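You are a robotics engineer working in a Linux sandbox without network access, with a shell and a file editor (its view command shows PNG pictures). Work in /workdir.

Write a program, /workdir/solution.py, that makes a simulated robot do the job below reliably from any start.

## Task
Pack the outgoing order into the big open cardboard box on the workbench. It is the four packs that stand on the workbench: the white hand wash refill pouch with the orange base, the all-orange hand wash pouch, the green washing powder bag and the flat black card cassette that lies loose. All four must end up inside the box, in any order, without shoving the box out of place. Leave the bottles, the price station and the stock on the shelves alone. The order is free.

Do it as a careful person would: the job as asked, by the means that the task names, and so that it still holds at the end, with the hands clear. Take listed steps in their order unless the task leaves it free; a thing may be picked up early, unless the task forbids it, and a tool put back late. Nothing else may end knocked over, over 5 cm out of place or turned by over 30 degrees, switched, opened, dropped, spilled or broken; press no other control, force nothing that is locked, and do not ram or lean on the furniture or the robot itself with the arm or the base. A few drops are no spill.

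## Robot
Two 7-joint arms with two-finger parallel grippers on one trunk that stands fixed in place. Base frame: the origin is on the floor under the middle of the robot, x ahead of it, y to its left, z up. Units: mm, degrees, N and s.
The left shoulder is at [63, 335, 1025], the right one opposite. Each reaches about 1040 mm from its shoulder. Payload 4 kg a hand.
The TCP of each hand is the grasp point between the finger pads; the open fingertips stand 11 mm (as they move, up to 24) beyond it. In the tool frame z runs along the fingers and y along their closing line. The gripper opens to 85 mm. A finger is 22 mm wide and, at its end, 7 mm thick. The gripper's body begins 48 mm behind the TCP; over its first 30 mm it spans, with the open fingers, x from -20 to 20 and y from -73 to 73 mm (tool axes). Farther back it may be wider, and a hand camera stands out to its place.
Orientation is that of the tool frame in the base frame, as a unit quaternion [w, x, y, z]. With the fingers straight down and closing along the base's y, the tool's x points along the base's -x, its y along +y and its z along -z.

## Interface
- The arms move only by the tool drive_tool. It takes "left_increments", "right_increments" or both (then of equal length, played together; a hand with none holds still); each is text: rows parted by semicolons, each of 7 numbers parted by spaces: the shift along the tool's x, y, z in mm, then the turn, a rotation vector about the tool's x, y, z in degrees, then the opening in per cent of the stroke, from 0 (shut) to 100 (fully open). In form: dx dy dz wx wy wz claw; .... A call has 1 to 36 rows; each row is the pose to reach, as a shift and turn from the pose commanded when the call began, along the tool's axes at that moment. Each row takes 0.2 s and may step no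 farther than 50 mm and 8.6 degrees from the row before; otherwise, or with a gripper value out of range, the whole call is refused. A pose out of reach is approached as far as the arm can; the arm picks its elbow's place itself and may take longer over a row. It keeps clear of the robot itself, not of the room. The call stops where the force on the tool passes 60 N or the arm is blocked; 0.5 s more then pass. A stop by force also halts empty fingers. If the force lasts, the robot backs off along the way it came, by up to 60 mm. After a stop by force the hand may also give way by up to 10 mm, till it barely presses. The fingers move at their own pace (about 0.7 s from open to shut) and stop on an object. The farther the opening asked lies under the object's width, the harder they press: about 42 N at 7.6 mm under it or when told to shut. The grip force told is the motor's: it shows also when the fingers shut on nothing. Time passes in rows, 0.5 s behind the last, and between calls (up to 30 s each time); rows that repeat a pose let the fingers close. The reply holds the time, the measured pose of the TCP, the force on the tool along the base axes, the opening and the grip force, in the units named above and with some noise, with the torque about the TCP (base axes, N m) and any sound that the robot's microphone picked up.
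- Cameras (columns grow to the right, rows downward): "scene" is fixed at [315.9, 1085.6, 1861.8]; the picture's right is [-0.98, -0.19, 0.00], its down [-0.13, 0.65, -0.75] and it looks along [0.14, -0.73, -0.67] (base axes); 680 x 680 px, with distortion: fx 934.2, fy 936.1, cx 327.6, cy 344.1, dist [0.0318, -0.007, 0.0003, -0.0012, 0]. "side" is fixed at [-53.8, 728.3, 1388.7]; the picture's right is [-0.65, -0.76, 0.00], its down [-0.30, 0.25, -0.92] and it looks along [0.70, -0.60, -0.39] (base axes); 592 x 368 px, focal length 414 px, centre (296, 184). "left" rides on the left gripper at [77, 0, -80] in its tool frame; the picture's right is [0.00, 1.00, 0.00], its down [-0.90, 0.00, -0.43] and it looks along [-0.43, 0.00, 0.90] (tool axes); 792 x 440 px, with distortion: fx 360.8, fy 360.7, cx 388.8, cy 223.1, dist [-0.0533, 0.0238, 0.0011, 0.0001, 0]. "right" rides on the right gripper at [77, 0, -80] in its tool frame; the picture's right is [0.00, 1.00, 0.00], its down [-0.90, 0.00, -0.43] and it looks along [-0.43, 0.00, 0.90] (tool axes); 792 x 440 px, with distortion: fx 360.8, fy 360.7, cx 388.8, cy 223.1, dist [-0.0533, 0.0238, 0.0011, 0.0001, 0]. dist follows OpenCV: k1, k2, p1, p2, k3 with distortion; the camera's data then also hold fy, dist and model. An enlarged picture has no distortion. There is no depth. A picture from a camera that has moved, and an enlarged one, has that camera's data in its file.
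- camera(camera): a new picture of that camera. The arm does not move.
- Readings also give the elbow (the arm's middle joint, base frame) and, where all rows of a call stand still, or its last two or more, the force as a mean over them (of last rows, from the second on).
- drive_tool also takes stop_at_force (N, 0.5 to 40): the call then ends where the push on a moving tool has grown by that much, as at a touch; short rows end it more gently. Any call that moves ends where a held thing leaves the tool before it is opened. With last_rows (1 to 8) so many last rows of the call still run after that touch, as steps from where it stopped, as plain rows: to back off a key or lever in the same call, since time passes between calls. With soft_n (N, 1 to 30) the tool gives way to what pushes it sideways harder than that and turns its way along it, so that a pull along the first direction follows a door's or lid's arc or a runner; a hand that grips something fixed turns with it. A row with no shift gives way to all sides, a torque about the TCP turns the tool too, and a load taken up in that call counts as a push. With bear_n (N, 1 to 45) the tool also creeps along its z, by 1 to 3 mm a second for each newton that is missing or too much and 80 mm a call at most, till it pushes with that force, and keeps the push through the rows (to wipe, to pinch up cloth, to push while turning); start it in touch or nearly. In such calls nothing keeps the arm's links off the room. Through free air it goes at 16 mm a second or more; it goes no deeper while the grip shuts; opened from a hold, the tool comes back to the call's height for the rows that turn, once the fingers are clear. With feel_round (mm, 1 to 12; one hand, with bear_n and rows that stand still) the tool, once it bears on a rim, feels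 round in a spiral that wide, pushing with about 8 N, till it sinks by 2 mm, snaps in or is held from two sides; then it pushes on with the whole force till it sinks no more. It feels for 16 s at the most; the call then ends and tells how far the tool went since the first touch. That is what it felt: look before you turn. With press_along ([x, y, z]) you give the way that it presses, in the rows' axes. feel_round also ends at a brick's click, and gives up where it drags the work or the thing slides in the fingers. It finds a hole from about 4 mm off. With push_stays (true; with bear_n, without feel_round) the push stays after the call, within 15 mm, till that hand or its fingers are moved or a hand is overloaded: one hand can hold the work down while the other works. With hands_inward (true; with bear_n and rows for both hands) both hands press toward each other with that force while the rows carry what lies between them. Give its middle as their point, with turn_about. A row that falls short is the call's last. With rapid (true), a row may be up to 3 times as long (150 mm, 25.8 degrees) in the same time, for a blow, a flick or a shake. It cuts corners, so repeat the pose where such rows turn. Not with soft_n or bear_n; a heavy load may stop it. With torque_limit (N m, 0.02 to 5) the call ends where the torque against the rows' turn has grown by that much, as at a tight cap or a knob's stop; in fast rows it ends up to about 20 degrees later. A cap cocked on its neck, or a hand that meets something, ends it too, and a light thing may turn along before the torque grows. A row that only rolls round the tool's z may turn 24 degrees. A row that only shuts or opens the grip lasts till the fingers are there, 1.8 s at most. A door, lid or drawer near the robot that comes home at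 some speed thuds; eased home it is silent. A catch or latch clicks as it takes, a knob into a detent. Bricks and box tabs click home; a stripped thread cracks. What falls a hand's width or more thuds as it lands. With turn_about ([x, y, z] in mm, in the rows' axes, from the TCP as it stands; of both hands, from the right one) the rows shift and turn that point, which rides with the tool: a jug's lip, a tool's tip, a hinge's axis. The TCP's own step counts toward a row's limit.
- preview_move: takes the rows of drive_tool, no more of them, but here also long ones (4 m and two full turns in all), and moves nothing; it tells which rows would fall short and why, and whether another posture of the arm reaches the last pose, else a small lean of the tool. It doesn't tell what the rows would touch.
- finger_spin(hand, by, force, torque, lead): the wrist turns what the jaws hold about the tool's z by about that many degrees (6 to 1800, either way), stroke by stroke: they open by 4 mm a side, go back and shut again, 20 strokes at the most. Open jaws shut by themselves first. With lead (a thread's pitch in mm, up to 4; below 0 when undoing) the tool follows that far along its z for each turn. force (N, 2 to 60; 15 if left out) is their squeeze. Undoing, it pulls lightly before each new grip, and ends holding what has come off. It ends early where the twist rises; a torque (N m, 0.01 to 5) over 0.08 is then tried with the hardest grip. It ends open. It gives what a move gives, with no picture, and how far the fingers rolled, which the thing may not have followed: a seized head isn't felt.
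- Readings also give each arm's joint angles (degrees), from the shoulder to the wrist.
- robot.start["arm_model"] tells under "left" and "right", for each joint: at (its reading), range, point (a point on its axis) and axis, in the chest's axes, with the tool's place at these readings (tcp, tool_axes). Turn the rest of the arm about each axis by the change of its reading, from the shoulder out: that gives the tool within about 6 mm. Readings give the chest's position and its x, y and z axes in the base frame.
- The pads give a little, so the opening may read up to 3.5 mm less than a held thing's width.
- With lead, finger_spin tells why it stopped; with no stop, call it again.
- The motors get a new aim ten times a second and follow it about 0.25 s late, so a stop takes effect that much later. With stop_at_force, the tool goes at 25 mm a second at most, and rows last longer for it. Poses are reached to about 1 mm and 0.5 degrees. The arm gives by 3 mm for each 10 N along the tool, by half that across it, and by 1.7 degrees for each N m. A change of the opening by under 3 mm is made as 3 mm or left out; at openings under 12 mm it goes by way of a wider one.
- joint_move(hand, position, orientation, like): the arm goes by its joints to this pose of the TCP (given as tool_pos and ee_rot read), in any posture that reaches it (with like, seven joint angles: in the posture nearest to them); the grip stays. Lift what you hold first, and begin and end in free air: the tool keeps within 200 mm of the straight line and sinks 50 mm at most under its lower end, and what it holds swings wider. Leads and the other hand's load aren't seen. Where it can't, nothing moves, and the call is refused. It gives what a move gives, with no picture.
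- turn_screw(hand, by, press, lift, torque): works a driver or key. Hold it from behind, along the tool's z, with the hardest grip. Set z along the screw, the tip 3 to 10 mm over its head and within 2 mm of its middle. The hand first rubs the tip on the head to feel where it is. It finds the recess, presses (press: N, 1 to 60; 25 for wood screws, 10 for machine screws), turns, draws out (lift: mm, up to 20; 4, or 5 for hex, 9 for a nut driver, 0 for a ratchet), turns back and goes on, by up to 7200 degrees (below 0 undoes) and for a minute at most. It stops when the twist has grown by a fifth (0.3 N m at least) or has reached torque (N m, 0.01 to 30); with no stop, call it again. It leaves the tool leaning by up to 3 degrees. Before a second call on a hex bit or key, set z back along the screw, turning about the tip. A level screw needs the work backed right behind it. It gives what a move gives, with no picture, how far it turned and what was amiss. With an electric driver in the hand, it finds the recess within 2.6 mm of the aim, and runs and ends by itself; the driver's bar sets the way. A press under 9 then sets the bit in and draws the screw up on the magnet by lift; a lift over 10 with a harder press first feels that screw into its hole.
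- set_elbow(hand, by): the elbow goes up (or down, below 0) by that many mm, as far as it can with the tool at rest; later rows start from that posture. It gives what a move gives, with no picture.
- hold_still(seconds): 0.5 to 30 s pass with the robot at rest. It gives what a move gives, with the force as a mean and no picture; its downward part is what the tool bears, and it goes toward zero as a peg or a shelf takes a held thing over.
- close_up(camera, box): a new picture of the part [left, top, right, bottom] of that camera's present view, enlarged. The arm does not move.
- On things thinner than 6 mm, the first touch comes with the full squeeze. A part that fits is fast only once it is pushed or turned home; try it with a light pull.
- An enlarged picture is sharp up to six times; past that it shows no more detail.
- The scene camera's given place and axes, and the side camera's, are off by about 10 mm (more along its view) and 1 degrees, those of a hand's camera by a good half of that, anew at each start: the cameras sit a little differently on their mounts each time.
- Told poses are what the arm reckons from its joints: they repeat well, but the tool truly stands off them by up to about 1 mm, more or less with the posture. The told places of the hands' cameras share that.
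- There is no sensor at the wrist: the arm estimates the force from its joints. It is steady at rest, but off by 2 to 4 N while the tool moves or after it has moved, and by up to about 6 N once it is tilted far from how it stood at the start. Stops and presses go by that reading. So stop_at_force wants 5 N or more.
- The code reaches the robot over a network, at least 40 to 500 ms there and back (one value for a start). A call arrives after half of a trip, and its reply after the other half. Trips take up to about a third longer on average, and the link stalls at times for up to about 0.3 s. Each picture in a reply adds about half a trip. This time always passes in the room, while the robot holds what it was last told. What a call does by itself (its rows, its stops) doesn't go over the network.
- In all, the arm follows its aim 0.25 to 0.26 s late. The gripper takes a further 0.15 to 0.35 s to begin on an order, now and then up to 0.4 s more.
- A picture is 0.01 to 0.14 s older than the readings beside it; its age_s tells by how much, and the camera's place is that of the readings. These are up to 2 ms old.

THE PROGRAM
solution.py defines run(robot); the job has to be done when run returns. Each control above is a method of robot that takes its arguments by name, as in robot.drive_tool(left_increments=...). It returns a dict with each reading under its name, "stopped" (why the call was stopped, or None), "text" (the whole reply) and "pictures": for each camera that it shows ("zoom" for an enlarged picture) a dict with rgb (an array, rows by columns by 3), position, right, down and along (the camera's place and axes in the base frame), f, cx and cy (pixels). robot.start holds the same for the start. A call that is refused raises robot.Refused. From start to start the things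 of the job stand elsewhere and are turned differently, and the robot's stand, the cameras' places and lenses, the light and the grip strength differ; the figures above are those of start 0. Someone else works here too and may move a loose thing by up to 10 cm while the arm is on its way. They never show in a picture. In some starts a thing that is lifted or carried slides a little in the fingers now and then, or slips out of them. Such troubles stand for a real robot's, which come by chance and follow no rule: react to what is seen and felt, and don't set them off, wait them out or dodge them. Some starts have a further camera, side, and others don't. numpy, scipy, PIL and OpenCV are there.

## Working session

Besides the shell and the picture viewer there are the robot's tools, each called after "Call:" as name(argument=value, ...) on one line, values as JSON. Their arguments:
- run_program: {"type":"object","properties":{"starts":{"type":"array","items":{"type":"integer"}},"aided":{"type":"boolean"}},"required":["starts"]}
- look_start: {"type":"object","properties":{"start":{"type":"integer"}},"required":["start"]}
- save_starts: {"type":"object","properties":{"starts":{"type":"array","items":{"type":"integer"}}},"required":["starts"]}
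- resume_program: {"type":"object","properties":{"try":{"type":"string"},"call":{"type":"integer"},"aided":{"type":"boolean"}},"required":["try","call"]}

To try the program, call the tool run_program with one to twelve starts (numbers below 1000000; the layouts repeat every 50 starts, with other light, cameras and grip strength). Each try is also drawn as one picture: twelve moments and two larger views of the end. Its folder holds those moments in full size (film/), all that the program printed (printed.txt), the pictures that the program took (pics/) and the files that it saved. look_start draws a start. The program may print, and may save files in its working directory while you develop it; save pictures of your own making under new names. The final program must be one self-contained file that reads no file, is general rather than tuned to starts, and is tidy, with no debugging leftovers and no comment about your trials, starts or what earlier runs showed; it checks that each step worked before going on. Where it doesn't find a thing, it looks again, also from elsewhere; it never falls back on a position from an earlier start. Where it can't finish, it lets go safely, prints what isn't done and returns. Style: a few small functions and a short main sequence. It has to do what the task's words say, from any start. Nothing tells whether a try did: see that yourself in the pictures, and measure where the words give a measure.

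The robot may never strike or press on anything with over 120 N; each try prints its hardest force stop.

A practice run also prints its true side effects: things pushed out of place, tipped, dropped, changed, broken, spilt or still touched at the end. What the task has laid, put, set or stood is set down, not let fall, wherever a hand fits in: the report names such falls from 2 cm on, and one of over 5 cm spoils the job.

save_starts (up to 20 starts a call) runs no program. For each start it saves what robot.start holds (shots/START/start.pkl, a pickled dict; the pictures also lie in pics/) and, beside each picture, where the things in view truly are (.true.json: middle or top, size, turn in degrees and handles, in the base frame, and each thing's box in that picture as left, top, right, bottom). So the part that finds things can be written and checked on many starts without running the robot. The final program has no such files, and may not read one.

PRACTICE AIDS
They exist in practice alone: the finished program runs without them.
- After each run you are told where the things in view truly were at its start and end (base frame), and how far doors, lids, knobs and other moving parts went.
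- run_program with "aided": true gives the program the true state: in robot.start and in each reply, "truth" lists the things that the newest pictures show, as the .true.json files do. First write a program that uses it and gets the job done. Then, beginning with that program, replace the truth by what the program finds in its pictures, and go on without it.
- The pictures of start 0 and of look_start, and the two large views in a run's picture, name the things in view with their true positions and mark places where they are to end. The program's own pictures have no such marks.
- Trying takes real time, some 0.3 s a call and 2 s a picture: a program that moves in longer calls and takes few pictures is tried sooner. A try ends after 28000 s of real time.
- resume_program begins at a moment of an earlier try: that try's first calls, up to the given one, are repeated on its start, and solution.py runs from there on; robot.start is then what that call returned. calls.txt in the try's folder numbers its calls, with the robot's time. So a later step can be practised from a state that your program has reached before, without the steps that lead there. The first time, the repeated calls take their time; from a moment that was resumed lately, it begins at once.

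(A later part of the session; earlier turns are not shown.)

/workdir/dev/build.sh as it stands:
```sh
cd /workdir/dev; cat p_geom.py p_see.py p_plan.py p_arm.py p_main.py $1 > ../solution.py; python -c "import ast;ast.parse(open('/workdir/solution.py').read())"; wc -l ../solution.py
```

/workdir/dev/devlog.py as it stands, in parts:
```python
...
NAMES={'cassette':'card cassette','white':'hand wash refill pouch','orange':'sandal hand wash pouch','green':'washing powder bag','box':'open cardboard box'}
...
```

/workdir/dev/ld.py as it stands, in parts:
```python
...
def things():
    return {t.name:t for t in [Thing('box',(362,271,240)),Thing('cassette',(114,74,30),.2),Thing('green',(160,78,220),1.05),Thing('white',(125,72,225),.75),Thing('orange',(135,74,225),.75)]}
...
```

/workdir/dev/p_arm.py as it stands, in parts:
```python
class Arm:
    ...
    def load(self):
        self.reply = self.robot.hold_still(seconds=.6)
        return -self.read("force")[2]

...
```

```bash
cd /workdir/dev; cat p_plan.py; cat p_arm.py
```

```text
def between(corners, steps):
    share = np.linspace(0, 1, steps + 1)[1:, None]
    legs = corners[..., :-1, None, :] * (1 - share) + corners[..., 1:, None, :] * share
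    return legs.reshape(*corners.shape[:-2], -1, corners.shape[-1])


def at_level(pack, grasps, poses, level):
    centres, radii = pack_body(pack, grasps, poses)
    return poses + UP * (level - (centres[..., 2] - radii).min(-1))[:, None]


def eased(pack, poses, back, incline):
    out = bearing(pack.hand, poses)
    moved = poses + np.c_[-back[:, None] * heading(out), 0 * back, 0 * back, incline[:, None] * heading(out - poses[:, 3])]
    moved[:, :2] += sway(pack, poses) - sway(pack, moved)
    return moved


def transfer(pack, box, plans):
    """The tool's way: hover, grasp, lifted, high, over the box, nearly down, down."""
    face, tilt, lean, along, back, incline, u, v, turn, pitch, lean_in, drop, back_in, incline_in = plans.T
    out = bearing(pack.hand, pack.pose)
    az, tilt = out + face + wrap(pack.pose[2] - out - face, 180), np.clip(tilt, -15, 45)
    cos, sin = heading(tilt).T
    depth = np.minimum(DEPTH, 52 * cos - 20 * abs(sin)) if pack.soft else 6 + 0 * cos
    at = pack.pose[:2] + heading(az) * np.clip(along, -42, 42)[:, None] * (not pack.soft)
    grasp = np.c_[at, BENCH + pack.size[2] - depth, az, tilt, lean * heading(out - az)[:, 1] * pack.soft]
    spot = box.pose[:2] + np.c_[turned(np.c_[u, v], box.pose[2])]
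    down = np.c_[spot, 0 * u, bearing(pack.hand, spot) + turn, tilt + pitch, lean_in * heading(-turn)[:, 1] * pack.soft]
    for pose in (grasp, down):
        pose[:, :2] -= sway(pack, pose)
    down = at_level(pack, grasp, down, FLOOR + np.maximum(drop, 0))
    high = at_level(pack, grasp, eased(pack, grasp, back, incline), RIM + 30)
    over = at_level(pack, grasp, eased(pack, down, back_in, incline_in), RIM + 30)
    lifted = eased(pack, grasp, back, 0 * back) + 40 * UP
    return np.stack([grasp + 85 * UP, grasp, lifted, high, over, down + 40 * UP, down], 1)


def troubles(pack, box, others, reserved, plans):
    way = transfer(pack, box, plans)
    poses = np.concatenate([way[:, :3], between(way[:, 2:4], 3), way[:, 3:5].mean(1, keepdims=True),
                            way[:, 4:5], between(way[:, 4:6], 3), way[:, 6:]], 1)
    centres, radii, spare = arm_body(pack.hand, poses, 60 if pack.soft else 85, pack.kg * (np.arange(12) > 1)[:, None])
    body, sizes = pack_body(pack, way[:, 1:2], poses[:, 1:])
    taking = clearance(body[:, :5], sizes, [box, *others])
    putting = np.minimum(clearance(body[:, 6:], sizes, [box, *others]).min(1), clearance(body[:, -1], sizes, reserved))
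    outside = np.abs(turned(body[:, -1].mean(1) - [*box.pose[:2], 0], -box.pose[2])).T - np.array(box.size[:2]) / 2 + 45
    fall = body[:, -1, :, 2].mean(1) - pack_spheres(pack)[:, 2].mean() - (FLOOR - BENCH)
    swing = abs(poses[..., 4] - poses[:, :1, 4]).max(1) * pack.soft
    shallow = (way[:, 1, 2] + DEPTH - BENCH - pack.size[2]) * pack.soft
    terms = [(pack.kg * shallow / 9) ** 2, short(spare.min(1), 15, 0), short(clearance(centres, radii, [box, *others]).min(1), 28, 8),
             short(taking.min(1) + np.maximum(15 - taking[:, 0], 0), 25, 8), short(putting, 28, 10), 5 * np.maximum(outside.max(1), 0),
             short(-abs(poses[..., 5]).max(1), -25, -45), short(-swing, 0, -15), short(-fall, 0, -42) + fall / 20,
             (way[:, [1, 6], 5] ** 2).sum(1) / 45 ** 2, ((plans[:, 1] - 15) / 45) ** 2,
             ((plans / [300, 1e9, 150, 100, 120, 60, 1e9, 1e9, 250, 150, 150, 100, 250, 60]) ** 2).sum(1)]
    return terms


def trouble(*job):
    return sum(troubles(*job))


SPREAD = np.array([50, 16, 15, 30, 40, 10, 45, 35, 25, 15, 15, 12, 35, 15])


def plan_one(pack, box, others, corner):
    cost = lambda plans: trouble(pack, box, others, [], plans) - plans[:, 6:8] @ corner / 150
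    turns = wrap(box.pose[2] - bearing(pack.hand, box.pose) + np.array([0, 90]), 180)
    tries = [minimise(cost, [0, 20, 5, 0, 20, 5, *corner * [80, 50], turn, 0, 10, 0, 10, 10], SPREAD, 120, 9) for turn in turns]
    pack.plan, _ = minimise(cost, min(tries, key=lambda found: found[1])[0], SPREAD / 4, 120, 12)
    return trouble(pack, box, others, [], pack.plan[None])[0]


def as_packed(pack, box):
    way = transfer(pack, box, pack.plan[None])[0]
    return replace(pack, pose=np.r_[pack_body(pack, way[1], way[6])[0].mean(0)[:2], way[6, 3]], packed=True)


def polish(order, packed, box):
    costs = []
    for k, pack in enumerate(order):
        spots = [as_packed(p, box) for p in order]
        cost = lambda plans: trouble(pack, box, packed + spots[:k] + order[k + 1:], spots[k + 1:], plans)
        pack.plan, least = minimise(cost, pack.plan, SPREAD / 4, 120, 12)
        costs.append(least)
    return max(costs)


def draft(todo, packed, box, shuffle):
    """Gives each pack a corner of the box, and an order in which none is in another's way."""
    corners = np.array([(1, 1), (1, -1), (-1, 1), (-1, -1)])
    x, y = turned(corners * box.size[:2], box.pose[2])
    corners = corners[RANDOM.permutation(4) if shuffle else np.lexsort([-x, y < np.median(y)])]
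    for pack in packed:
        corners = np.delete(corners, np.argmax(corners @ turned(pack.pose[:2] - box.pose[:2], -box.pose[2])), 0)
    todo = sorted(todo, key=lambda pack: (pack.soft, pack.hand, -pack.pose[0]))
    corner, order = dict(zip(todo, corners)), []
    while todo:
        for pack in todo:
            others = packed + [as_packed(p, box) for p in order] + [p for p in todo if p is not pack]
            if plan_one(pack, box, others, corner[pack]) < 10:
                break
        todo.remove(pack)
        order.append(pack)
    return order


def schedule(todo, packed, box):
    """The packs in the order to take them, each with its plan."""
    best, least = todo, np.inf
    for attempt in range(10):
        order = [replace(pack) for pack in todo]
        if attempt or any(pack.plan is None for pack in order):
            order = draft(order, packed, box, attempt > 0)
        worst = polish(order, packed, box)
        if worst > 3:
            worst = polish(order, packed, box)
        if worst < least:
            best, least = order, worst
        if least < 3.5 + .4 * attempt:
            break
    return best, least


def aloft(pose):
    return pose + max(CLEAR - pose[2], 0) * UP


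def viewpoint(hand, target, eye, things):
    """A pose that brings the hand's camera close to the eye point, looking at the target, and how awkward it is."""
    def cost(poses):
        centres, radii, spare = arm_body(hand, poses, 85)
        axes = tool_axes(poses)
        camera = poses[:, :3] + CAMERA_PLACE @ axes
        aim = unit(target - camera) - CAMERA_AIM @ axes
        return (short(spare, 20, 5) + short(clearance(centres, radii, things), 60, 40) + np.maximum(CLEAR - poses[:, 2], 0)
                + dot(camera - eye, camera - eye) / 50 ** 2 + dot(aim, aim) / .15 ** 2
                + ((poses[:, 3] - bearing(hand, poses)) / 40) ** 2 + (poses[:, 5] / 25) ** 2)

    out = bearing(hand, target)
    return minimise(cost, [*eye[:2] - 50 * heading(out), eye[2] - 100, out, 30, 0], [60, 60, 40, 20, 15, 15], rounds=16)


class Arm:
    def __init__(self, robot, hand):
        self.robot, self.hand, self.reply, self.gap = robot, hand, robot.start, 85
        self.camera = Camera()
        self.mirror = np.array([1, SIDE[hand], 1, SIDE[hand], 1, SIDE[hand]])

    def read(self, name):
        return np.array(self.reply[f"{self.hand}_{name}"], float)

    @property
    def pose(self):
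        at = self.read("tool_pos")
        az, lean, tilt = (Rotation.from_quat(np.roll(self.read("ee_rot"), -1)) * FLIP).as_euler("ZXY", degrees=True)
        rolled = bearing(self.hand, at) - SIDE[self.hand] * self.read("joint angles")[6]
        return np.array([*at, rolled + wrap(az - rolled), -tilt, lean])

    def drive(self, poses, **options):
        for first in range(0, len(poses), 36):
            part, here = poses[first:first + 36], self.pose
            back = attitude(here).inv()
            rows = np.c_[back.apply(part[:, :3] - here[:3]), (back * attitude(part)).as_rotvec(degrees=True)]
            text = "; ".join(" ".join(f"{v:.2f}" for v in (*row, self.gap / .85)) for row in rows)
            self.reply = self.robot.drive_tool(**{f"{self.hand}_increments": text}, **options)
            if self.reply["stopped"] or length(self.pose[:3] - part[-1, :3]) > 12:
                return False
        return True

    def move(self, *corners, step=36.0, **options):
        way = np.vstack([self.pose, *corners])
        rows = np.maximum(np.linalg.norm(np.diff(way[:, :3], axis=0), axis=1) / step, np.abs(np.diff(way[:, 3:], axis=0)).sum(1) / 7.5)
        marks = np.r_[0, np.cumsum(rows + 1e-6)]
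        at = np.linspace(0, marks[-1], int(marks[-1]) + 2)
        at = np.convolve(np.r_[0, 0, at, at[-1], at[-1]], np.ones(3) / 3, "valid")[1:]
        return self.drive(np.stack([np.interp(at, marks, way[:, k]) for k in range(6)], 1), **options)

    def travel(self, pose):
        """Goes to a pose in free air by the joints, which also brings the elbow back up."""
        self.rise()
        try:
            self.reply = self.robot.joint_move(hand=self.hand, position=pose[:3].tolist(), like=posture(self.hand, pose)[0].tolist(),
                                               orientation=np.roll(attitude(pose).as_quat(), 1).tolist())
        except self.robot.Refused:
            self.move(pose)

    def grip(self, gap):
        self.gap = gap
        return self.drive(self.pose[None])

    def look(self):
        return View(self.robot.camera(camera=self.hand)["pictures"][self.hand], self.camera)

    def load(self):
        self.reply = self.robot.hold_still(seconds=.6)
        return -self.read("force")[2]

    def holds(self, pack):
        low, high = (.6, 25) if pack.soft else (pack.size[1] - 6, pack.size[1] + 4)
        return low < self.read("width") < high

    def rise(self):
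        pose = self.pose
        if pose[2] < CLEAR - 10:
            self.move(aloft(pose))
```

```bash
cd /workdir/dev; cat p_main.py; cat devlog.py; cat ld.py common.py t_plan2.py sm.py sh.sh
```

```text
SURVEY = np.array([(500, 300, 1270, -80, 20, 28), (560, 170, 1340, -20, 45, 0), (690, 360, 1270, 0, 38, 0), (500, 450, 1320, 10, 38, 0)])
SEEN, SURE = .55, 1.0


class Job:
    def __init__(self, robot):
        self.arms = {hand: Arm(robot, hand) for hand in SIDE}
        self.box = Thing("box", (362, 271, 240))
        self.packs = [Thing("cassette", (114, 74, 30), .2), Thing("green", (160, 78, 220), 1.05),
                      Thing("orange", (135, 74, 225), .75), Thing("white", (125, 72, 225), .75)]
        self.busy = None

    def known(self, but=None):
        return [thing for thing in (self.box, *self.packs) if thing.pose is not None and thing is not but]

    def use(self, hand):
        """Sends the other arm home, so that only one is over the bench."""
        if self.busy and self.busy.hand != hand:
            self.busy.travel(SURVEY[-1] * self.busy.mirror)
        self.busy = self.arms.get(hand)
        return self.busy

    def tour(self, jitter):
        views = []
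        for hand in sorted(SIDE, key=lambda hand: self.arms[hand] is not self.busy):
            arm = self.use(hand)
            for pose in SURVEY:
                arm.travel(pose * arm.mirror + jitter * RANDOM.uniform(-1, 1, 6) * [40, 50, 20, 20, 6, 12])
                views.append(arm.look())
        return views

    def find(self, views):
        """Places the box and the packs that are not in it; the surest match claims its spot first."""
        pose, score = locate(self.box, views, self.box, [], (400, -350), (1000, 350))
        self.box.pose = pose if score > .75 else self.box.pose
        missing = [pack for pack in self.packs if not pack.packed]
        for pack in missing:
            pack.pose = None
        fits = {}
        while missing and self.box.pose is not None:
            for pack in missing:
                if pack not in fits or any(np.linalg.norm(fits[pack][0][:2] - p.pose[:2]) < 110 for p in self.known() if p.kg):
                    fits[pack] = locate(pack, views, self.box, self.known(), (330, -720), (1000, 720))
            pack = max(missing, key=lambda pack: fits[pack][1])
            pack.pose = fits[pack][0] if fits[pack][1] > SEEN else None
            missing.remove(pack)

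    def spot(self, arm, pack):
        """Looks at a pack from where the hand is; tells how far it is from where it was thought, or None."""
        pose, score = locate(pack, [arm.look()], self.box, self.known(pack), pack.pose[:2] - 115, pack.pose[:2] + 120)
        if score < (SURE if pack.soft else 2 * SURE):
            return None
        shift = np.linalg.norm([*pose[:2] - pack.pose[:2], 2 * wrap(pose[2] - pack.pose[2], 180)])
        pack.pose = pose
        return shift

    def inspect(self, arm, pack):
        """Finds a pack from close by; a pouch shows its top edge best from the side."""
        top = np.r_[pack.pose[:2], BENCH + pack.size[2]]
        face = heading(pack.pose[2] + 90)
        eyes = ((110, 210), (-110, 210), (170, 330), (-170, 330)) if pack.soft else ((0, 420), (90, 420), (-90, 420))
        stands = [viewpoint(arm.hand, top - [0, 0, 30], top + np.r_[aside * face, above], self.known()) for aside, above in eyes]
        for pose, _ in sorted(stands[:2], key=lambda stand: stand[1] * pack.soft) + stands[2:]:
            arm.travel(pose)
            shift = self.spot(arm, pack)
            if shift is not None:
                return shift
        return None

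    def take(self, arm, pack):
        shift = self.inspect(arm, pack)
        if shift is None:
            pack.pose = None
        if shift is None or shift > 20:
            return False
        hover, grasp, _, high = self.way(pack)[:4]
        arm.travel(aloft(high))
        arm.gap = 60 if pack.soft else 85
        if not arm.move(high, hover, step=6, stop_at_force=12):
            return False
        if not pack.soft:
            for height in (85, 26):
                arm.move(self.way(pack)[1] + height * UP, step=12, stop_at_force=10)
                shift = self.spot(arm, pack)
                if shift is None or shift > 12:
                    return False
            grasp = self.way(pack)[1]
            arm.move(grasp + 24 * UP)
        arm.move(grasp, step=6, stop_at_force=9)
        if arm.pose[2] > grasp[2] + 4:
            return False
        arm.grip(0)
        return arm.holds(pack)

    def way(self, pack):
        return transfer(pack, self.box, pack.plan[None])[0]

    def lower(self, arm, pack, way):
        """Goes down the way until something bears the pack; tells whether that can be the floor."""
        hanging = arm.load()
        for _ in range(8):
            height = arm.pose[2]
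            if arm.move(*way[way[:, 2] < height], step=8, stop_at_force=6) or height - arm.pose[2] < 1:
                break
            if hanging - arm.load() > 4 or not arm.holds(pack):
                break
        return arm.pose[2] < way[-1, 2] + (52 if pack.soft else 25)

    def let_go(self, arm, pack):
        """Opens and draws the fingers off. Film may cling to a pad: pushing past it, rocking and pinching anew strip it off."""
        here = arm.pose
        arm.grip(45 if pack.soft else 85)
        for attempt in range(12 * pack.soft):
            arm.move(here - 6 * UP, step=6)
            resting = arm.load()
            drawn = arm.move(here + 35 * UP, step=6, stop_at_force=6)
            load = arm.load()
            if drawn and (load < 4.5 or load - resting < 3):
                return True
            arm.move(here - (16 + 2 * attempt) * UP, step=6, stop_at_force=12)
            arm.move(here, step=6)
            if attempt % 3 == 1:
                arm.grip(0)
                arm.grip(45)
            if attempt % 3 == 2:
                rocks = here + RANDOM.uniform(-1, 1, (30, 6)) * [0, 0, 0, 8, 18, 0]
                centres, radii, spare = arm_body(arm.hand, rocks, 45)
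                arm.move(*rocks[(spare > 0) & (clearance(centres, radii, self.known(pack)) > 5)][:4], here, stop_at_force=15)
        return not pack.soft

    def carry(self, arm, pack):
        _, grasp, lifted, high, over, near, down = self.way(pack)
        if arm.move(lifted, high, step=25) and arm.move(over, step=25) and arm.holds(pack):
            if self.lower(arm, pack, np.array([near, down - 8 * UP])):
                if not self.let_go(arm, pack):
                    raise Stuck(f"the {pack.name} pack clings to a finger")
                arm.move(*[pose for pose in (near, over) if pose[2] > arm.pose[2]])
                pack.pose, pack.packed = as_packed(pack, self.box).pose, True
                return
            if arm.holds(pack) and arm.move(over, step=25) and arm.move(high, step=25):
                self.lower(arm, pack, np.array([lifted, grasp - 8 * UP]))
                self.let_go(arm, pack)
        pack.pose = None

    def review(self, arm):
        """Looks into the box from two sides, to learn where it and the packs in it stand now."""
        middle, views = np.r_[self.box.pose[:2], RIM - 60], []
        for aside in (70 * SIDE[arm.hand], -70 * SIDE[arm.hand]):
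            arm.travel(viewpoint(arm.hand, middle, middle + [-20, aside, 420], self.known())[0])
            views.append(arm.look())
        for thing in self.known():
            if thing.packed or thing is self.box:
                pose, score = locate(thing, views, self.box, [], thing.pose[:2] - 60, thing.pose[:2] + 65)
                if score > SURE:
                    thing.pose = pose

    def work(self, start):
        views = [View(start["pictures"][hand], arm.camera) for hand, arm in self.arms.items()] + self.tour(0)
        calibrate(views, [arm.camera for arm in self.arms.values()])
        self.find(views)
        searches = 0
        for _ in range(16):
            if len(self.known()) < 5 and searches < 4:
                searches += 1
                self.find(self.tour(1))
            packed = [pack for pack in self.packs if pack.packed]
            todo = [pack for pack in self.known() if pack.kg and not pack.packed]
            if not todo:
                if len(packed) == 4 or searches == 4:
                    return
                continue
            order, _ = schedule(todo, packed, self.box)
            self.packs = order + [pack for pack in self.packs if pack not in todo]
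            pack = order[0]
            arm = self.use(pack.hand)
            if self.take(arm, pack):
                self.carry(arm, pack)
            arm.grip(60 if pack.soft else 85)
            arm.rise()
            arm.grip(85)
            if pack.packed:
                self.review(arm)


class Stuck(Exception):
    pass


def run(robot):
    job = Job(robot)
    try:
        job.work(robot.start)
        job.use(None)
    except (Stuck, robot.Refused) as reason:
        print("Stopped:", reason)
    for pack in job.packs:
        if not pack.packed:
            print(f"Not done: the {pack.name} pack is not in the box.")


import pickle, time, builtins, traceback
np.set_printoptions(precision=1, suppress=True, linewidth=200)
NAMES={'cassette':'card cassette','white':'hand wash refill pouch','orange':'sandal hand wash pouch','green':'washing powder bag','box':'open cardboard box'}
TRUTH={}; STATE={'n':0,'tag':'','t':0}
def log(*a):
    with open('log.txt','a') as f: builtins.print(*a,file=f)
def print(*a): log('PRINT',*a); builtins.print(*a)
def _look(self):
    r=self.robot.camera(camera=self.hand)
    for t in r.get('truth') or []: TRUTH[t['name']]=t
    p=dict(r['pictures'][self.hand]); p['rgb']=cv2.imencode('.png',p['rgb'])[1]; STATE['n']+=1
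    import sys; tag=sys._getframe(1).f_code.co_name
    pickle.dump({'pic':p,'pose':self.pose,'hand':self.hand,'gap':self.gap,'truth':dict(TRUTH),'cam':(self.camera.offset,self.camera.wood),
                 'things':[(t.name,t.pose,t.packed) for t in (STATE['job'].box,*STATE['job'].packs)]},open(f"v{STATE['n']:03d}_{tag}.pkl",'wb'))
    return View(r['pictures'][self.hand],self.camera)
Arm.look=_look
_locate=locate
def locate(thing,views,*a,**k):
    p,s=_locate(thing,views,*a,**k); t=TRUTH.get(NAMES[thing.name]); e=''
    if t: e=f"err {np.array([*turned(p[:2]-t['centre'][:2],-p[2]),wrap(p[2]-t.get('yaw',np.nan),180)])} z{t['centre'][2]:.0f}"
    log(f"  loc v{STATE['n']} {thing.name}{' IN' if thing.packed else ''} n={len(views)} {p} s={s:.2f} was {thing.pose} {e}"); return p,s
locate=locate
def swivel(a):
    p=a.pose; reach=p[:3]-WRIST*tool_axes(p)[2]-shoulder(a.hand); out=unit(reach); ac=unit(np.cross([0,0,1],out)); e=a.read('elbow')-shoulder(a.hand)
    return np.degrees(np.arctan2(e@ac,e@np.cross(out,ac)))
_drive=Arm.drive
def _d(self,poses,**o):
    ok=_drive(self,poses,**o); import sys; f=sys._getframe(2).f_code.co_name
    err=self.pose-poses[-1]
    if 1:
        log(f"    {f} t={self.reply['time_s']:.0f} {self.hand[0]} {self.pose} err={err[:3]}{'' if np.abs(err[3:]).max()<2 else err[3:]} F={self.read('force')} w={self.read('width')} j={self.read('joint angles').round().astype(int)} sw={swivel(self):.0f} {'' if ok else 'STOP '+(self.reply['stopped'] or '           short')[11:70]}")
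    return ok
Arm.drive=_d
_travel=Arm.travel
def _t(self,pose):
    _travel(self,pose); err=self.pose-pose
    log(f"    travel t={self.reply['time_s']:.0f} {self.hand[0]} {self.pose} err={err[:3]} j={self.read('joint angles').round().astype(int)} sw={swivel(self):.0f} {'STOP '+self.reply['stopped'] if self.reply['stopped'] else ''}")
Arm.travel=_t
_schedule=schedule
def schedule(*a):
    t=time.process_time(); o,c=_schedule(*a); log(f'PLAN {c:.1f} {time.process_time()-t:.0f}s',[p.name for p in o],o[0].plan.round()); return o,c
for _n in ('take','carry','let_go','lower','tour'):
    def _w(f,n):
        def g(self,*a,**k):
            r=f(self,*a,**k)
            if n!='tour': log(f'{n.upper()} {a[1].name} -> {r if n!="carry" else a[1].packed}')
            else: log('TOUR')
            return r
        return g
    setattr(Job,_n,_w(getattr(Job,_n),_n))
_init=Job.__init__
def _i(self,robot):
    _init(self,robot); STATE['job']=self
    for t in robot.start.get('truth') or []: TRUTH[t['name']]=t
    pickle.dump({h:robot.start['pictures'][h]|{'rgb':cv2.imencode('.png',robot.start['pictures'][h]['rgb'])[1]} for h in SIDE},open('v000_start.pkl','wb'))
Job.__init__=_i
_run=run
def run(robot):
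    try: _run(robot)
    except Exception: log('CRASH',traceback.format_exc())
    log('END',[(p.name,p.pose) for p in STATE['job'].known()])
from common import *
import time,sys
for f in ('p_geom','p_plan','p_see'): exec(open(f'/workdir/dev/{f}.py').read())
def things():
    return {t.name:t for t in [Thing('box',(362,271,240)),Thing('cassette',(114,74,30),.2),Thing('green',(160,78,220),1.05),Thing('white',(125,72,225),.75),Thing('orange',(135,74,225),.75)]}
def survey(d):
    cams={h:Camera() for h in SIDE}; rs=[rec(f'{d}/sv_{h}_{k}.pkl') for h in SIDE for k in range(4)]
    views=[View(r['pic'],cams[r['hand']]) for r in rs]; key='/workdir/dev/out/cam_'+d.split('/')[-1]+'.pkl'
    if os.path.exists(key):
        for c,v in zip(cams.values(),pickle.load(open(key,'rb'))): c.offset,c.wood=v
    else:
        calibrate(views,list(cams.values())); pickle.dump([(c.offset,c.wood) for c in cams.values()],open(key,'wb'))
    return cams,views,rs[-1]
def perr(p,t):
    u,v=turned(p[:2]-t[:2],-t[2]); return np.array([u,v,wrap(p[2]-t[2],180)])
import pickle, json, glob, os, numpy as np, cv2
def load(s):
    d=pickle.load(open(f'/workdir/shots/{s}/start.pkl','rb'))
    T={}
    for f in glob.glob(f'/workdir/shots/{s}/pics/*.true.json'):
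        for t in json.load(open(f))['things']: T[t['name']]=t
    return d,T
def starts(): return sorted(int(x) for x in os.listdir('/workdir/shots'))
from scipy.spatial.transform import Rotation as Rot
def proj(pic,P):
    P=np.asarray(P,float)-pic['position']
    x,y,z=P@pic['right'],P@pic['down'],P@pic['along']
    x,y=x/z,y/z
    if 'dist' in pic:
        k1,k2,p1,p2,k3=pic['dist']; r2=x*x+y*y; f=1+k1*r2+k2*r2*r2+k3*r2**3
        x,y=x*f+2*p1*x*y+p2*(r2+2*x*x),y*f+p1*(r2+2*y*y)+2*p2*x*y
    return np.stack([pic['cx']+pic['f']*x,pic['cy']+pic.get('fy',pic['f'])*y],-1)
def rectify(pic,o,u,v,nu,nv):
    a,b=np.meshgrid(np.arange(nu),np.arange(nv))
    uv=proj(pic,np.array(o)+a[...,None]*np.array(u)+b[...,None]*np.array(v)).astype(np.float32)
    return cv2.remap(pic['rgb'],uv[...,0],uv[...,1],cv2.INTER_LINEAR)
NAMES={'cassette':'card cassette','white':'hand wash refill pouch','orange':'sandal hand wash pouch','green':'washing powder bag','box':'open cardboard box'}
np.set_printoptions(precision=1, suppress=True, linewidth=170)
def rec(f):
    d=pickle.load(open(f,'rb')); d['pic']['rgb']=cv2.imdecode(d['pic']['rgb'],1); return d
def tp(d,n):
    t=d['truth'][NAMES[n]]; return np.array([*t['centre'][:2],t.get('yaw',np.nan)],float)
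def dirs(): return sorted(os.path.dirname(f) for f in glob.glob('/workdir/runs/*/sv_right_3.pkl'))
import sys,time
from ld import *
def one(st):
    T=things_true(st)
    box=T[0]; t=time.process_time(); o,c=schedule(T[1:],[],box)
    txt=f'{st:2d} box {box.pose.round()} cost {c:.1f} {time.process_time()-t:.0f}s '
    for k,p in enumerate(o):
        w=transfer(p,box,p.plan[None])[0]
        txt+=f'| {p.name[0]} d{BENCH+p.size[2]-w[1,2]:.0f} t{w[:,4].min():.0f}-{w[:,4].max():.0f} l{abs(w[:,5]).max():.0f}/{abs(w[6,5]):.0f} '
    return txt
if __name__=='__main__':
    from multiprocessing import Pool
    L=list(map(int,sys.argv[1:])) or range(40)
    with Pool(2) as P:
        for r in P.imap(one,L): print(r,flush=True)
import sys,re,glob
import numpy as np
def nums(s): return np.array(re.findall(r'-?\d+\.?\d*|nan',s),float)
for run in sys.argv[1:]:
  for d in sorted(glob.glob(f'/workdir/runs/{run}*'),key=lambda d:(d.split('_')[0],int(d.split('start')[1]))):
    out=[]; maxsw=0; ins={}
    for l in open(d+'/log.txt'):
        l=l.rstrip()
        m=re.search(r'sw=(-?\d+)',l)
        if m: maxsw=max(maxsw,abs(float(m[1])))
        if l.startswith('  loc'):
            m=re.match(r'  loc v(\d+) (\w+)( IN)? n=(\d+) (\[[^\]]*\]) s=(\S+) was (None|\[[^\]]*\]) ?(err (\[[^\]]*\]))?',l)
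            e=nums(m[9]) if m[9] else np.zeros(3); n=int(m[4]); s=float(m[6]); big=np.nanmax(np.abs(e))
            if m[3]: ins.setdefault(m[2][0],[]).append(f'{s:.1f}/{np.hypot(*e[:2]):.0f}')
            elif n==1: out.append(f'{m[2][0]}{s:.1f}'+(f'!v{m[1]}{e.round().tolist()}' if big>6 else ''))
            elif n>2 and (s<.8 or big>7) and not (m[2] in('white','orange') and big>60 and s>.5): out.append(f'S:{m[2]}{s:.2f}{e.round().tolist()}')
            elif n==2 and big>7: out.append(f'box{s:.1f}{e.round().tolist()}')
        elif l.startswith('PLAN'):
            c=float(l.split()[1]); 
            if c>2: out.append('P'+'/'.join(l.split()[1:3]))
        elif l.startswith(('TAKE','LOWER','LET_GO','CARRY')):
            if l.endswith('False'): out.append(l.replace(' -> False','✗'))
            elif l.startswith('CARRY'): out.append('✓')
        elif l.startswith('TOUR'): out.append('T')
        elif l.startswith(('PRINT','CRASH','Trace','  File','Value','Type','Index','Attr')): out.append(l[:150])
        elif 'STOP' in l and not l.lstrip().startswith(('lower',)):
            out.append('STOP@'+l.split()[0]+l.split()[1]+('(slip)' if 'held' in l or 'left the' in l else ''))
        elif l.lstrip().startswith(('carry','take','travel','rise')):
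            e=nums(re.search(r'err=(\[[^\]]*\])',l)[1])
            if np.abs(e).max()>5: out.append('short@'+l.split()[0]+l.split()[1]+str(e.round().tolist()))
    print(d.split('/')[-1],' '.join(out),f'sw{maxsw:.0f}',' '.join(k+':'+','.join(v) for k,v in ins.items()))
# usage: sh.sh run start from to  (robot seconds)
python - "$@" <<'P'
import sys,re
r,s,a,b=sys.argv[1:5]; t=0
for l in open(f'/workdir/runs/{r}_start{s}/log.txt'):
    m=re.search(r' t=(\d+)',l)
    if m: t=int(m[1])
    if int(a)<=t<=int(b):
        l=re.sub(r'j=\[[^\]]*\] ','',l); l=re.sub(r'err=\[([^\]]*)\]',lambda m:m[0] if max(abs(float(v)) for v in m[1].split())>2.5 else '',l)
        l=re.sub(r'\((left|right) hand\): the force on the tool changed.*','F',l)
        print(re.sub(r' +',' ',l.rstrip())[:190])
P
```

```bash
cd /workdir/dev; cat >> ld.py <<'E'
def things_true(st):
    d,T=load(st); th=things()
    for n,t in th.items():
        r=T[NAMES[n]]; t.pose=np.array([*r['centre'][:2],r.get('yaw',0)],float)
    return [th[n] for n in ('box','cassette','green','white','orange')]
E
sh build.sh devlog.py; export OMP_NUM_THREADS=1; time python t_plan2.py; df -h /workdir | tail -1; du -sh /workdir/runs
```

```text
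827 ../solution.py
 0 box [716.  21.  78.] cost 1.2 2s | c d6 t15-22 l5/0 | g d45 t10-20 l11/4 | w d41 t17-28 l22/3 | o d46 t11-15 l15/1 
 1 box [589. -45.   9.] cost 0.7 2s | c d6 t13-14 l0/0 | g d47 t10-11 l6/1 | w d42 t20-26 l4/2 | o d47 t9-11 l3/0 
 2 box [764.  55.  12.] cost 2.5 3s | c d6 t24-35 l2/0 | g d44 t9-24 l21/2 | o d41 t22-26 l22/19 | w d42 t16-24 l11/8 
 3 box [506.  86.  80.] cost 0.2 2s | c d6 t20-20 l3/0 | g d47 t11-13 l6/3 | w d45 t12-19 l10/0 | o d47 t7-8 l2/0 
 4 box [580. 140. 179.] cost 0.5 2s | c d6 t13-14 l0/0 | g d45 t13-18 l1/1 | w d44 t11-22 l24/16 | o d47 t8-9 l11/2 
 5 box [810.  41. 145.] cost 4.2 9s | c d6 t21-30 l2/0 | g d47 t10-13 l24/19 | w d35 t30-41 l20/1 | o d39 t19-31 l18/1 
 6 box [ 785.   60. -114.] cost 3.1 6s | c d6 t10-22 l2/0 | g d46 t13-15 l24/22 | w d39 t21-27 l26/21 | o d35 t26-38 l4/3 
 7 box [692. 102.  35.] cost 1.4 2s | c d6 t14-19 l3/0 | g d45 t11-20 l10/1 | w d41 t20-27 l31/24 | o d44 t12-22 l8/1 
 8 box [869.  80. -97.] cost 6.0 25s | c d6 t24-43 l4/0 | g d40 t23-33 l20/19 | w d38 t26-32 l28/28 | o d32 t34-47 l1/1 
 9 box [ 841.   26. -163.] cost 3.2 3s | c d6 t30-44 l5/0 | g d47 t5-18 l29/21 | w d39 t24-31 l34/34 | o d41 t16-29 l18/9 
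10 box [637. -49.  47.] cost 0.8 2s | c d6 t19-22 l1/0 | g d45 t13-17 l30/5 | w d45 t13-19 l26/7 | o d47 t9-11 l4/2 
11 box [790. -15. -11.] cost 1.8 2s | c d6 t32-41 l2/0 | g d45 t13-19 l20/12 | w d46 t9-18 l30/17 | o d46 t5-23 l7/5 
12 box [616.   9. -90.] cost 0.6 3s | c d6 t18-19 l1/0 | g d47 t12-13 l12/0 | w d44 t14-20 l27/5 | o d47 t11-13 l4/0 
13 box [587.  94.  22.] cost 0.4 2s | c d6 t9-11 l0/0 | g d47 t11-14 l6/0 | o d45 t11-20 l18/5 | w d46 t12-14 l1/1 
14 box [724. 135. -85.] cost 2.6 10s | c d6 t-16-3 l7/0 | g d46 t13-16 l27/16 | w d42 t18-25 l39/39 | o d40 t23-30 l11/7 
15 box [888.  71. -87.] cost 7.5 33s | c d6 t19-49 l9/0 | g d39 t25-38 l10/10 | w d34 t31-42 l17/9 | o d30 t36-50 l5/4 
16 box [702.  57.  40.] cost 1.4 3s | c d6 t20-25 l1/0 | g d46 t12-15 l22/5 | w d45 t15-18 l18/2 | o d46 t10-15 l13/8 
17 box [630.  43. 164.] cost 0.7 3s | c d6 t18-19 l1/0 | g d46 t11-17 l29/3 | w d44 t15-20 l19/1 | o d47 t12-12 l10/1 
18 box [852.  48. 145.] cost 6.4 29s | c d6 t30-38 l4/0 | g d41 t21-30 l18/13 | w d34 t32-44 l7/7 | o d32 t34-48 l9/0 
19 box [ 600.   23. -117.] cost 0.9 2s | c d6 t16-17 l1/0 | g d43 t18-25 l8/1 | w d46 t11-14 l11/10 | o d47 t10-11 l3/1 
20 box [ 653. -109.   81.] cost 0.7 2s | c d6 t21-24 l3/0 | g d44 t12-24 l8/3 | o d45 t13-16 l24/5 | w d47 t3-7 l5/4 
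21 box [588. -89. -69.] cost 0.3 2s | c d6 t10-12 l0/0 | g d45 t14-19 l10/2 | w d46 t14-17 l22/7 | o d47 t7-9 l2/2 
22 box [863.  28.  29.] cost 4.8 16s | c d6 t29-42 l5/0 | g d39 t25-36 l5/5 | w d38 t27-31 l42/42 | o d39 t16-32 l28/18 
23 box [ 582.   11. -102.] cost 0.5 2s | c d6 t16-17 l1/0 | g d47 t8-12 l29/1 | w d46 t11-17 l12/10 | o d47 t8-9 l5/1 
24 box [ 912.   29. -157.] cost 8.7 33s | c d6 t21-52 l6/0 | g d35 t29-44 l12/1 | w d31 t36-47 l16/2 | o d32 t28-45 l12/7 
25 box [497. 115. -92.] cost 0.2 3s | c d6 t22-23 l1/0 | g d47 t10-12 l10/10 | w d46 t13-14 l9/9 | o d47 t6-7 l4/4 
26 box [667. 114. -71.] cost 1.7 2s | c d6 t19-19 l1/0 | g d44 t12-23 l8/8 | w d41 t22-27 l26/2 | o d47 t6-17 l14/1 
27 box [578. -22. 165.] cost 0.7 2s | c d6 t24-25 l0/0 | g d46 t13-18 l21/4 | w d42 t19-25 l6/5 | o d47 t6-8 l0/0 
28 box [ 774.   76. -156.] cost 4.0 10s | c d6 t15-27 l1/0 | g d46 t13-15 l23/16 | w d37 t28-35 l27/12 | o d40 t14-33 l7/3 
29 box [636.  63.  11.] cost 0.5 2s | c d6 t16-16 l1/0 | g d45 t13-21 l14/0 | w d43 t17-22 l20/17 | o d46 t11-15 l6/0 
30 box [858. -36.  10.] cost 6.0 24s | c d6 t31-40 l1/0 | g d39 t25-38 l13/0 | w d39 t18-33 l12/1 | o d32 t33-44 l15/15 
31 box [829. -27.  79.] cost 4.7 15s | c d6 t17-43 l11/0 | g d41 t21-29 l26/25 | w d40 t22-27 l31/31 | o d41 t14-30 l6/0 
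32 box [650.  45. -58.] cost 0.6 2s | c d6 t11-13 l0/0 | g d44 t10-22 l7/2 | w d43 t16-22 l22/14 | o d46 t8-17 l12/1 
33 box [834.  76. -89.] cost 4.4 11s | c d6 t23-37 l5/0 | g d40 t20-32 l10/6 | w d40 t24-29 l32/32 | o d36 t25-40 l6/3 
34 box [765. -18. -23.] cost 1.4 2s | c d6 t32-40 l3/0 | g d42 t19-25 l30/8 | w d41 t16-28 l28/3 | o d45 t13-18 l17/4 
35 box [857.  99.   0.] cost 6.9 29s | c d6 t32-38 l9/0 | g d40 t23-30 l20/15 | w d32 t34-40 l31/29 | o d40 t18-27 l33/24 
36 box [ 841.    5. -159.] cost 4.1 8s | c d6 t20-42 l4/0 | g d39 t24-34 l3/3 | w d41 t21-26 l34/34 | o d42 t12-28 l19/10 
37 box [ 705.   81. -100.] cost 0.8 2s | c d6 t17-19 l2/0 | g d46 t10-18 l26/0 | w d45 t10-21 l30/16 | o d45 t12-16 l17/0 
38 box [917.  77.  75.] cost 24.0 51s | w d32 t34-45 l2/2 | o d24 t43-53 l35/35 | g d24 t44-52 l19/18 | c d6 t-11-66 l4/0 
39 box [ 786.   62. -168.] cost 2.8 2s | c d6 t24-33 l1/0 | g d46 t12-17 l31/4 | w d45 t13-19 l32/24 | o d43 t11-27 l11/2 
/dev/vda        252G  4.0G   78G   5% /
2.3G	/workdir/runs
real	3m25.184s
user	5m46.190s
sys	0m24.441s
```

View /workdir/start0/pics/000_scene.png

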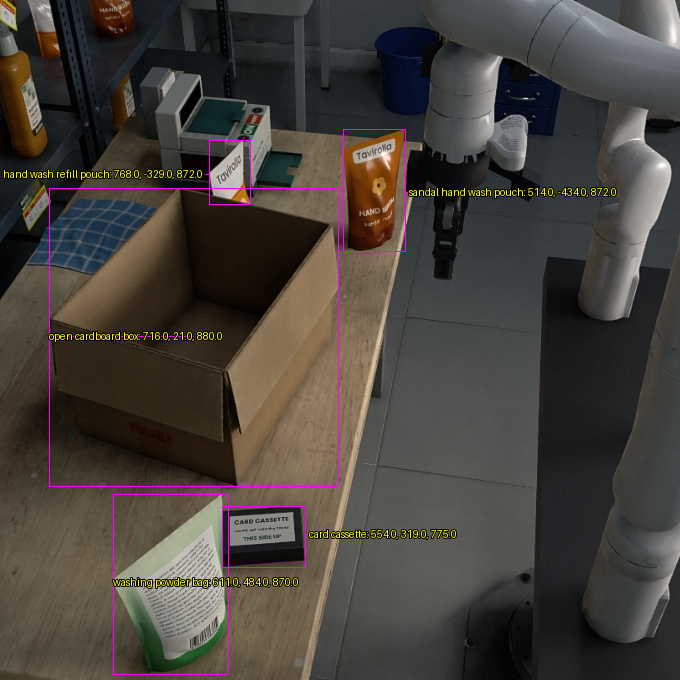

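Call:
run_program(starts=[5,8,15,24,38,18,30,35], aided=true)

```text
start 5: the program ran to its end; ended at 333 s after 118 calls; force stops 0; side effects: none; picture: runs/045_start5/film.png
truly, at the start (base frame, mm): card cassette middle [446.0, 403.0, 775.0], turned 53.0 degrees; open cardboard box middle [810.0, 41.0, 880.0], turned 145.0 degrees; sandal hand wash pouch middle [481.0, -309.0, 872.0], turned 143.0 degrees; washing powder bag middle [620.0, 498.0, 870.0], turned 95.0 degrees; hand wash refill pouch middle [751.0, -395.0, 872.0], turned 75.0 degrees
truly, at the end (base frame, mm): card cassette middle [843.0, 93.0, 781.0], turned -11.0 degrees; open cardboard box middle [810.0, 41.0, 880.0], turned 145.0 degrees; sandal hand wash pouch middle [696.0, 85.0, 877.0]; washing powder bag middle [745.0, 2.0, 875.0]; hand wash refill pouch middle [852.0, -41.0, 877.0]
truly, parts that move: price station power key slides from 0 (shut) to 2 (open) mm: -0 at the start, -0 to -0 on the way, -0 at the end; price station lid turns from 0 (shut) to 92 (open) degrees: -0 at the start, -0 to -0 on the way, -0 at the end; price station print key slides from 0 (shut) to 2 (open) mm: -0 at the start, -0 to -0 on the way, -0 at the end

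start 8: the program ran to its end; ended at 491 s after 173 calls; force stops 0; side effects: none; picture: runs/045_start8/film.png
truly, at the start (base frame, mm): card cassette middle [442.0, 297.0, 775.0], turned 110.0 degrees; open cardboard box middle [869.0, 80.0, 880.0], turned -97.0 degrees; sandal hand wash pouch middle [482.0, -403.0, 872.0], turned 117.0 degrees; washing powder bag middle [646.0, 460.0, 870.0], turned -68.0 degrees; hand wash refill pouch middle [577.0, -217.0, 872.0], turned 58.0 degrees
truly, at the end (base frame, mm): card cassette middle [938.0, 102.0, 781.0], turned 148.0 degrees; open cardboard box middle [869.0, 80.0, 880.0], turned -97.0 degrees; sandal hand wash pouch middle [818.0, 54.0, 877.0]; washing powder bag middle [858.0, 205.0, 876.0]; hand wash refill pouch middle [804.0, -36.0, 877.0]
truly, parts that move: price station power key slides from 0 (shut) to 2 (open) mm: -0 at the start, -0 to -0 on the way, -0 at the end; left workbench drawer slides from 0 (shut) to 475 (open) mm: 0 at the start, 0 to 0 on the way, 0 at the end; middle workbench drawer slides from 0 (shut) to 475 (open) mm: 0 at the start, 0 to 0 on the way, 0 at the end; right workbench drawer slides from 0 (shut) to 475 (open) mm: 0 at the start, 0 to 0 on the way, 0 at the end

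start 15: the program ran to its end; ended at 724 s after 262 calls; force stops 0; side effects: none; picture: runs/045_start15/film.png
truly, at the start (base frame, mm): card cassette middle [495.0, 476.0, 775.0], turned -98.0 degrees; open cardboard box middle [888.0, 71.0, 880.0], turned -87.0 degrees; sandal hand wash pouch middle [519.0, -214.0, 872.0], turned -121.0 degrees; washing powder bag middle [814.0, 363.0, 870.0], turned -157.0 degrees; hand wash refill pouch middle [728.0, -349.0, 872.0], turned 94.0 degrees
truly, at the end (base frame, mm): card cassette middle [942.0, 58.0, 781.0], turned -35.0 degrees; open cardboard box middle [894.0, 71.0, 880.0], turned -87.0 degrees; sandal hand wash pouch middle [865.0, -57.0, 877.0]; washing powder bag middle [818.0, 367.0, 869.0]; hand wash refill pouch middle [833.0, 19.0, 877.0]
truly, parts that move: price station power key slides from 0 (shut) to 2 (open) mm: -0 at the start, -0 to -0 on the way, -0 at the end; left workbench drawer slides from 0 (shut) to 475 (open) mm: 0 at the start, 0 to 0 on the way, 0 at the end; price station lid turns from 0 (shut) to 92 (open) degrees: -0 at the start, -0 to -0 on the way, -0 at the end; middle workbench drawer slides from 0 (shut) to 475 (open) mm: 0 at the start, 0 to 0 on the way, 0 at the end; price station print key slides from 0 (shut) to 2 (open) mm: -0 at the start, -0 to -0 on the way, -0 at the end; right workbench drawer slides from 0 (shut) to 475 (open) mm: 0 at the start, 0 to 0 on the way, 0 at the end
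Not done: the green pack is not in the box.

start 24: the program ran to its end; ended at 350 s after 111 calls; force stops 0; side effects: card cassette was let fall 2 cm into its place; picture: runs/045_start24/film.png
truly, at the start (base frame, mm): card cassette middle [499.0, 223.0, 775.0], turned -75.0 degrees; open cardboard box middle [912.0, 29.0, 880.0], turned -157.0 degrees; sandal hand wash pouch middle [510.0, -260.0, 872.0], turned -179.0 degrees; washing powder bag middle [706.0, 439.0, 870.0], turned -42.0 degrees; hand wash refill pouch middle [596.0, -384.0, 872.0], turned 134.0 degrees
truly, at the end (base frame, mm): card cassette middle [956.0, -6.0, 781.0], turned -18.0 degrees; open cardboard box middle [912.0, 29.0, 880.0], turned -157.0 degrees; sandal hand wash pouch middle [905.0, -80.0, 877.0]; washing powder bag middle [809.0, 62.0, 875.0]; hand wash refill pouch middle [814.0, -19.0, 877.0]
truly, parts that move: price station power key slides from 0 (shut) to 2 (open) mm: -0 at the start, -0 to -0 on the way, -0 at the end; left workbench drawer slides from 0 (shut) to 475 (open) mm: 0 at the start, 0 to 0 on the way, 0 at the end; middle workbench drawer slides from 0 (shut) to 475 (open) mm: 0 at the start, 0 to 0 on the way, 0 at the end; price station lid turns from 0 (shut) to 92 (open) degrees: -0 at the start, -0 to -0 on the way, -0 at the end; price station print key slides from 0 (shut) to 2 (open) mm: -0 at the start, -0 to -0 on the way, -0 at the end

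start 38: the program ran to its end; ended at 401 s after 124 calls; force stops 0; side effects: card cassette was let fall 4 cm into its place; picture: runs/045_start38/film.png
truly, at the start (base frame, mm): card cassette middle [520.0, 496.0, 775.0], turned -5.0 degrees; open cardboard box middle [917.0, 77.0, 880.0], turned 75.0 degrees; sandal hand wash pouch middle [524.0, -342.0, 872.0], turned 30.0 degrees; washing powder bag middle [720.0, 556.0, 870.0], turned 97.0 degrees; hand wash refill pouch middle [726.0, -272.0, 872.0], turned -125.0 degrees
truly, at the end (base frame, mm): card cassette middle [968.0, 170.0, 781.0], turned -5.0 degrees; open cardboard box middle [916.0, 79.0, 880.0], turned 76.0 degrees; sandal hand wash pouch middle [914.0, -44.0, 877.0]; washing powder bag middle [875.0, 87.0, 875.0]; hand wash refill pouch middle [844.0, -2.0, 877.0]
truly, parts that move: price station power key slides from 0 (shut) to 2 (open) mm: -0 at the start, -0 to -0 on the way, -0 at the end; price station lid turns from 0 (shut) to 92 (open) degrees: -0 at the start, -0 to -0 on the way, -0 at the end; price station print key slides from 0 (shut) to 2 (open) mm: -0 at the start, -0 to -0 on the way, -0 at the end; middle workbench drawer slides from 0 (shut) to 475 (open) mm: 0 at the start, 0 to 0 on the way, 0 at the end; right workbench drawer slides from 0 (shut) to 475 (open) mm: 0 at the start, 0 to 0 on the way, 0 at the end; left workbench drawer slides from 0 (shut) to 475 (open) mm: 0 at the start, 0 to 0 on the way, 0 at the end

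start 18: the program ran to its end; ended at 545 s after 172 calls; force stops 0; side effects: none; picture: runs/045_start18/film.png
truly, at the start (base frame, mm): card cassette middle [586.0, 405.0, 775.0], turned 87.0 degrees; open cardboard box middle [852.0, 48.0, 880.0], turned 145.0 degrees; sandal hand wash pouch middle [488.0, -154.0, 872.0], turned -94.0 degrees; washing powder bag middle [804.0, 363.0, 870.0], turned -5.0 degrees; hand wash refill pouch middle [672.0, -381.0, 872.0], turned -10.0 degrees
truly, at the end (base frame, mm): card cassette middle [899.0, 60.0, 781.0], turned -6.0 degrees; open cardboard box middle [848.0, 37.0, 880.0], turned 148.0 degrees; sandal hand wash pouch middle [831.0, -19.0, 878.0]; washing powder bag middle [704.0, 48.0, 873.0]; hand wash refill pouch middle [672.0, -381.0, 872.0], turned -10.0 degrees
truly, parts that move: price station power key slides from 0 (shut) to 2 (open) mm: -0 at the start, -0 to -0 on the way, -0 at the end
Not done: the white pack is not in the box.

start 30: the program ran to its end; ended at 473 s after 156 calls; force stops 0; side effects: none; picture: runs/045_start30/film.png
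truly, at the start (base frame, mm): card cassette middle [471.0, 119.0, 775.0], turned -102.0 degrees; open cardboard box middle [858.0, -36.0, 880.0], turned 10.0 degrees; sandal hand wash pouch middle [538.0, -545.0, 872.0], turned 133.0 degrees; washing powder bag middle [704.0, 283.0, 870.0], turned -77.0 degrees; hand wash refill pouch middle [780.0, -465.0, 872.0], turned 8.0 degrees
truly, at the end (base frame, mm): card cassette middle [849.0, -89.0, 781.0], turned -45.0 degrees; open cardboard box middle [857.0, -36.0, 880.0], turned 10.0 degrees; sandal hand wash pouch middle [894.0, -1.0, 877.0]; washing powder bag middle [751.0, 22.0, 875.0]; hand wash refill pouch middle [751.0, -107.0, 877.0]
truly, parts that move: price station power key slides from 0 (shut) to 2 (open) mm: -0 at the start, -0 to -0 on the way, -0 at the end; price station lid turns from 0 (shut) to 92 (open) degrees: -0 at the start, -0 to -0 on the way, -0 at the end; price station print key slides from 0 (shut) to 2 (open) mm: -0 at the start, -0 to -0 on the way, -0 at the end

start 35: the program ran to its end; ended at 871 s after 300 calls; force stops 0; side effects: washing powder bag was let fall 3 cm into its place; picture: runs/045_start35/film.png
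truly, at the start (base frame, mm): card cassette middle [757.0, 335.0, 775.0], turned 99.0 degrees; open cardboard box middle [857.0, 99.0, 880.0], turned 0.0 degrees; sandal hand wash pouch middle [544.0, -563.0, 872.0], turned 45.0 degrees; washing powder bag middle [868.0, 515.0, 870.0], turned 165.0 degrees; hand wash refill pouch middle [826.0, -335.0, 872.0], turned 174.0 degrees
truly, at the end (base frame, mm): card cassette middle [934.0, 124.0, 781.0], turned 169.0 degrees; open cardboard box middle [857.0, 99.0, 880.0], turned 0.0 degrees; sandal hand wash pouch middle [571.0, -542.0, 871.0]; washing powder bag middle [760.0, 42.0, 847.0]; hand wash refill pouch middle [747.0, 176.0, 877.0]
truly, parts that move: price station power key slides from 0 (shut) to 2 (open) mm: -0 at the start, -0 to -0 on the way, -0 at the end; price station lid turns from 0 (shut) to 92 (open) degrees: -0 at the start, -0 to -0 on the way, -0 at the end; price station print key slides from 0 (shut) to 2 (open) mm: -0 at the start, -0 to -0 on the way, -0 at the end
Not done: the orange pack is not in the box.
```

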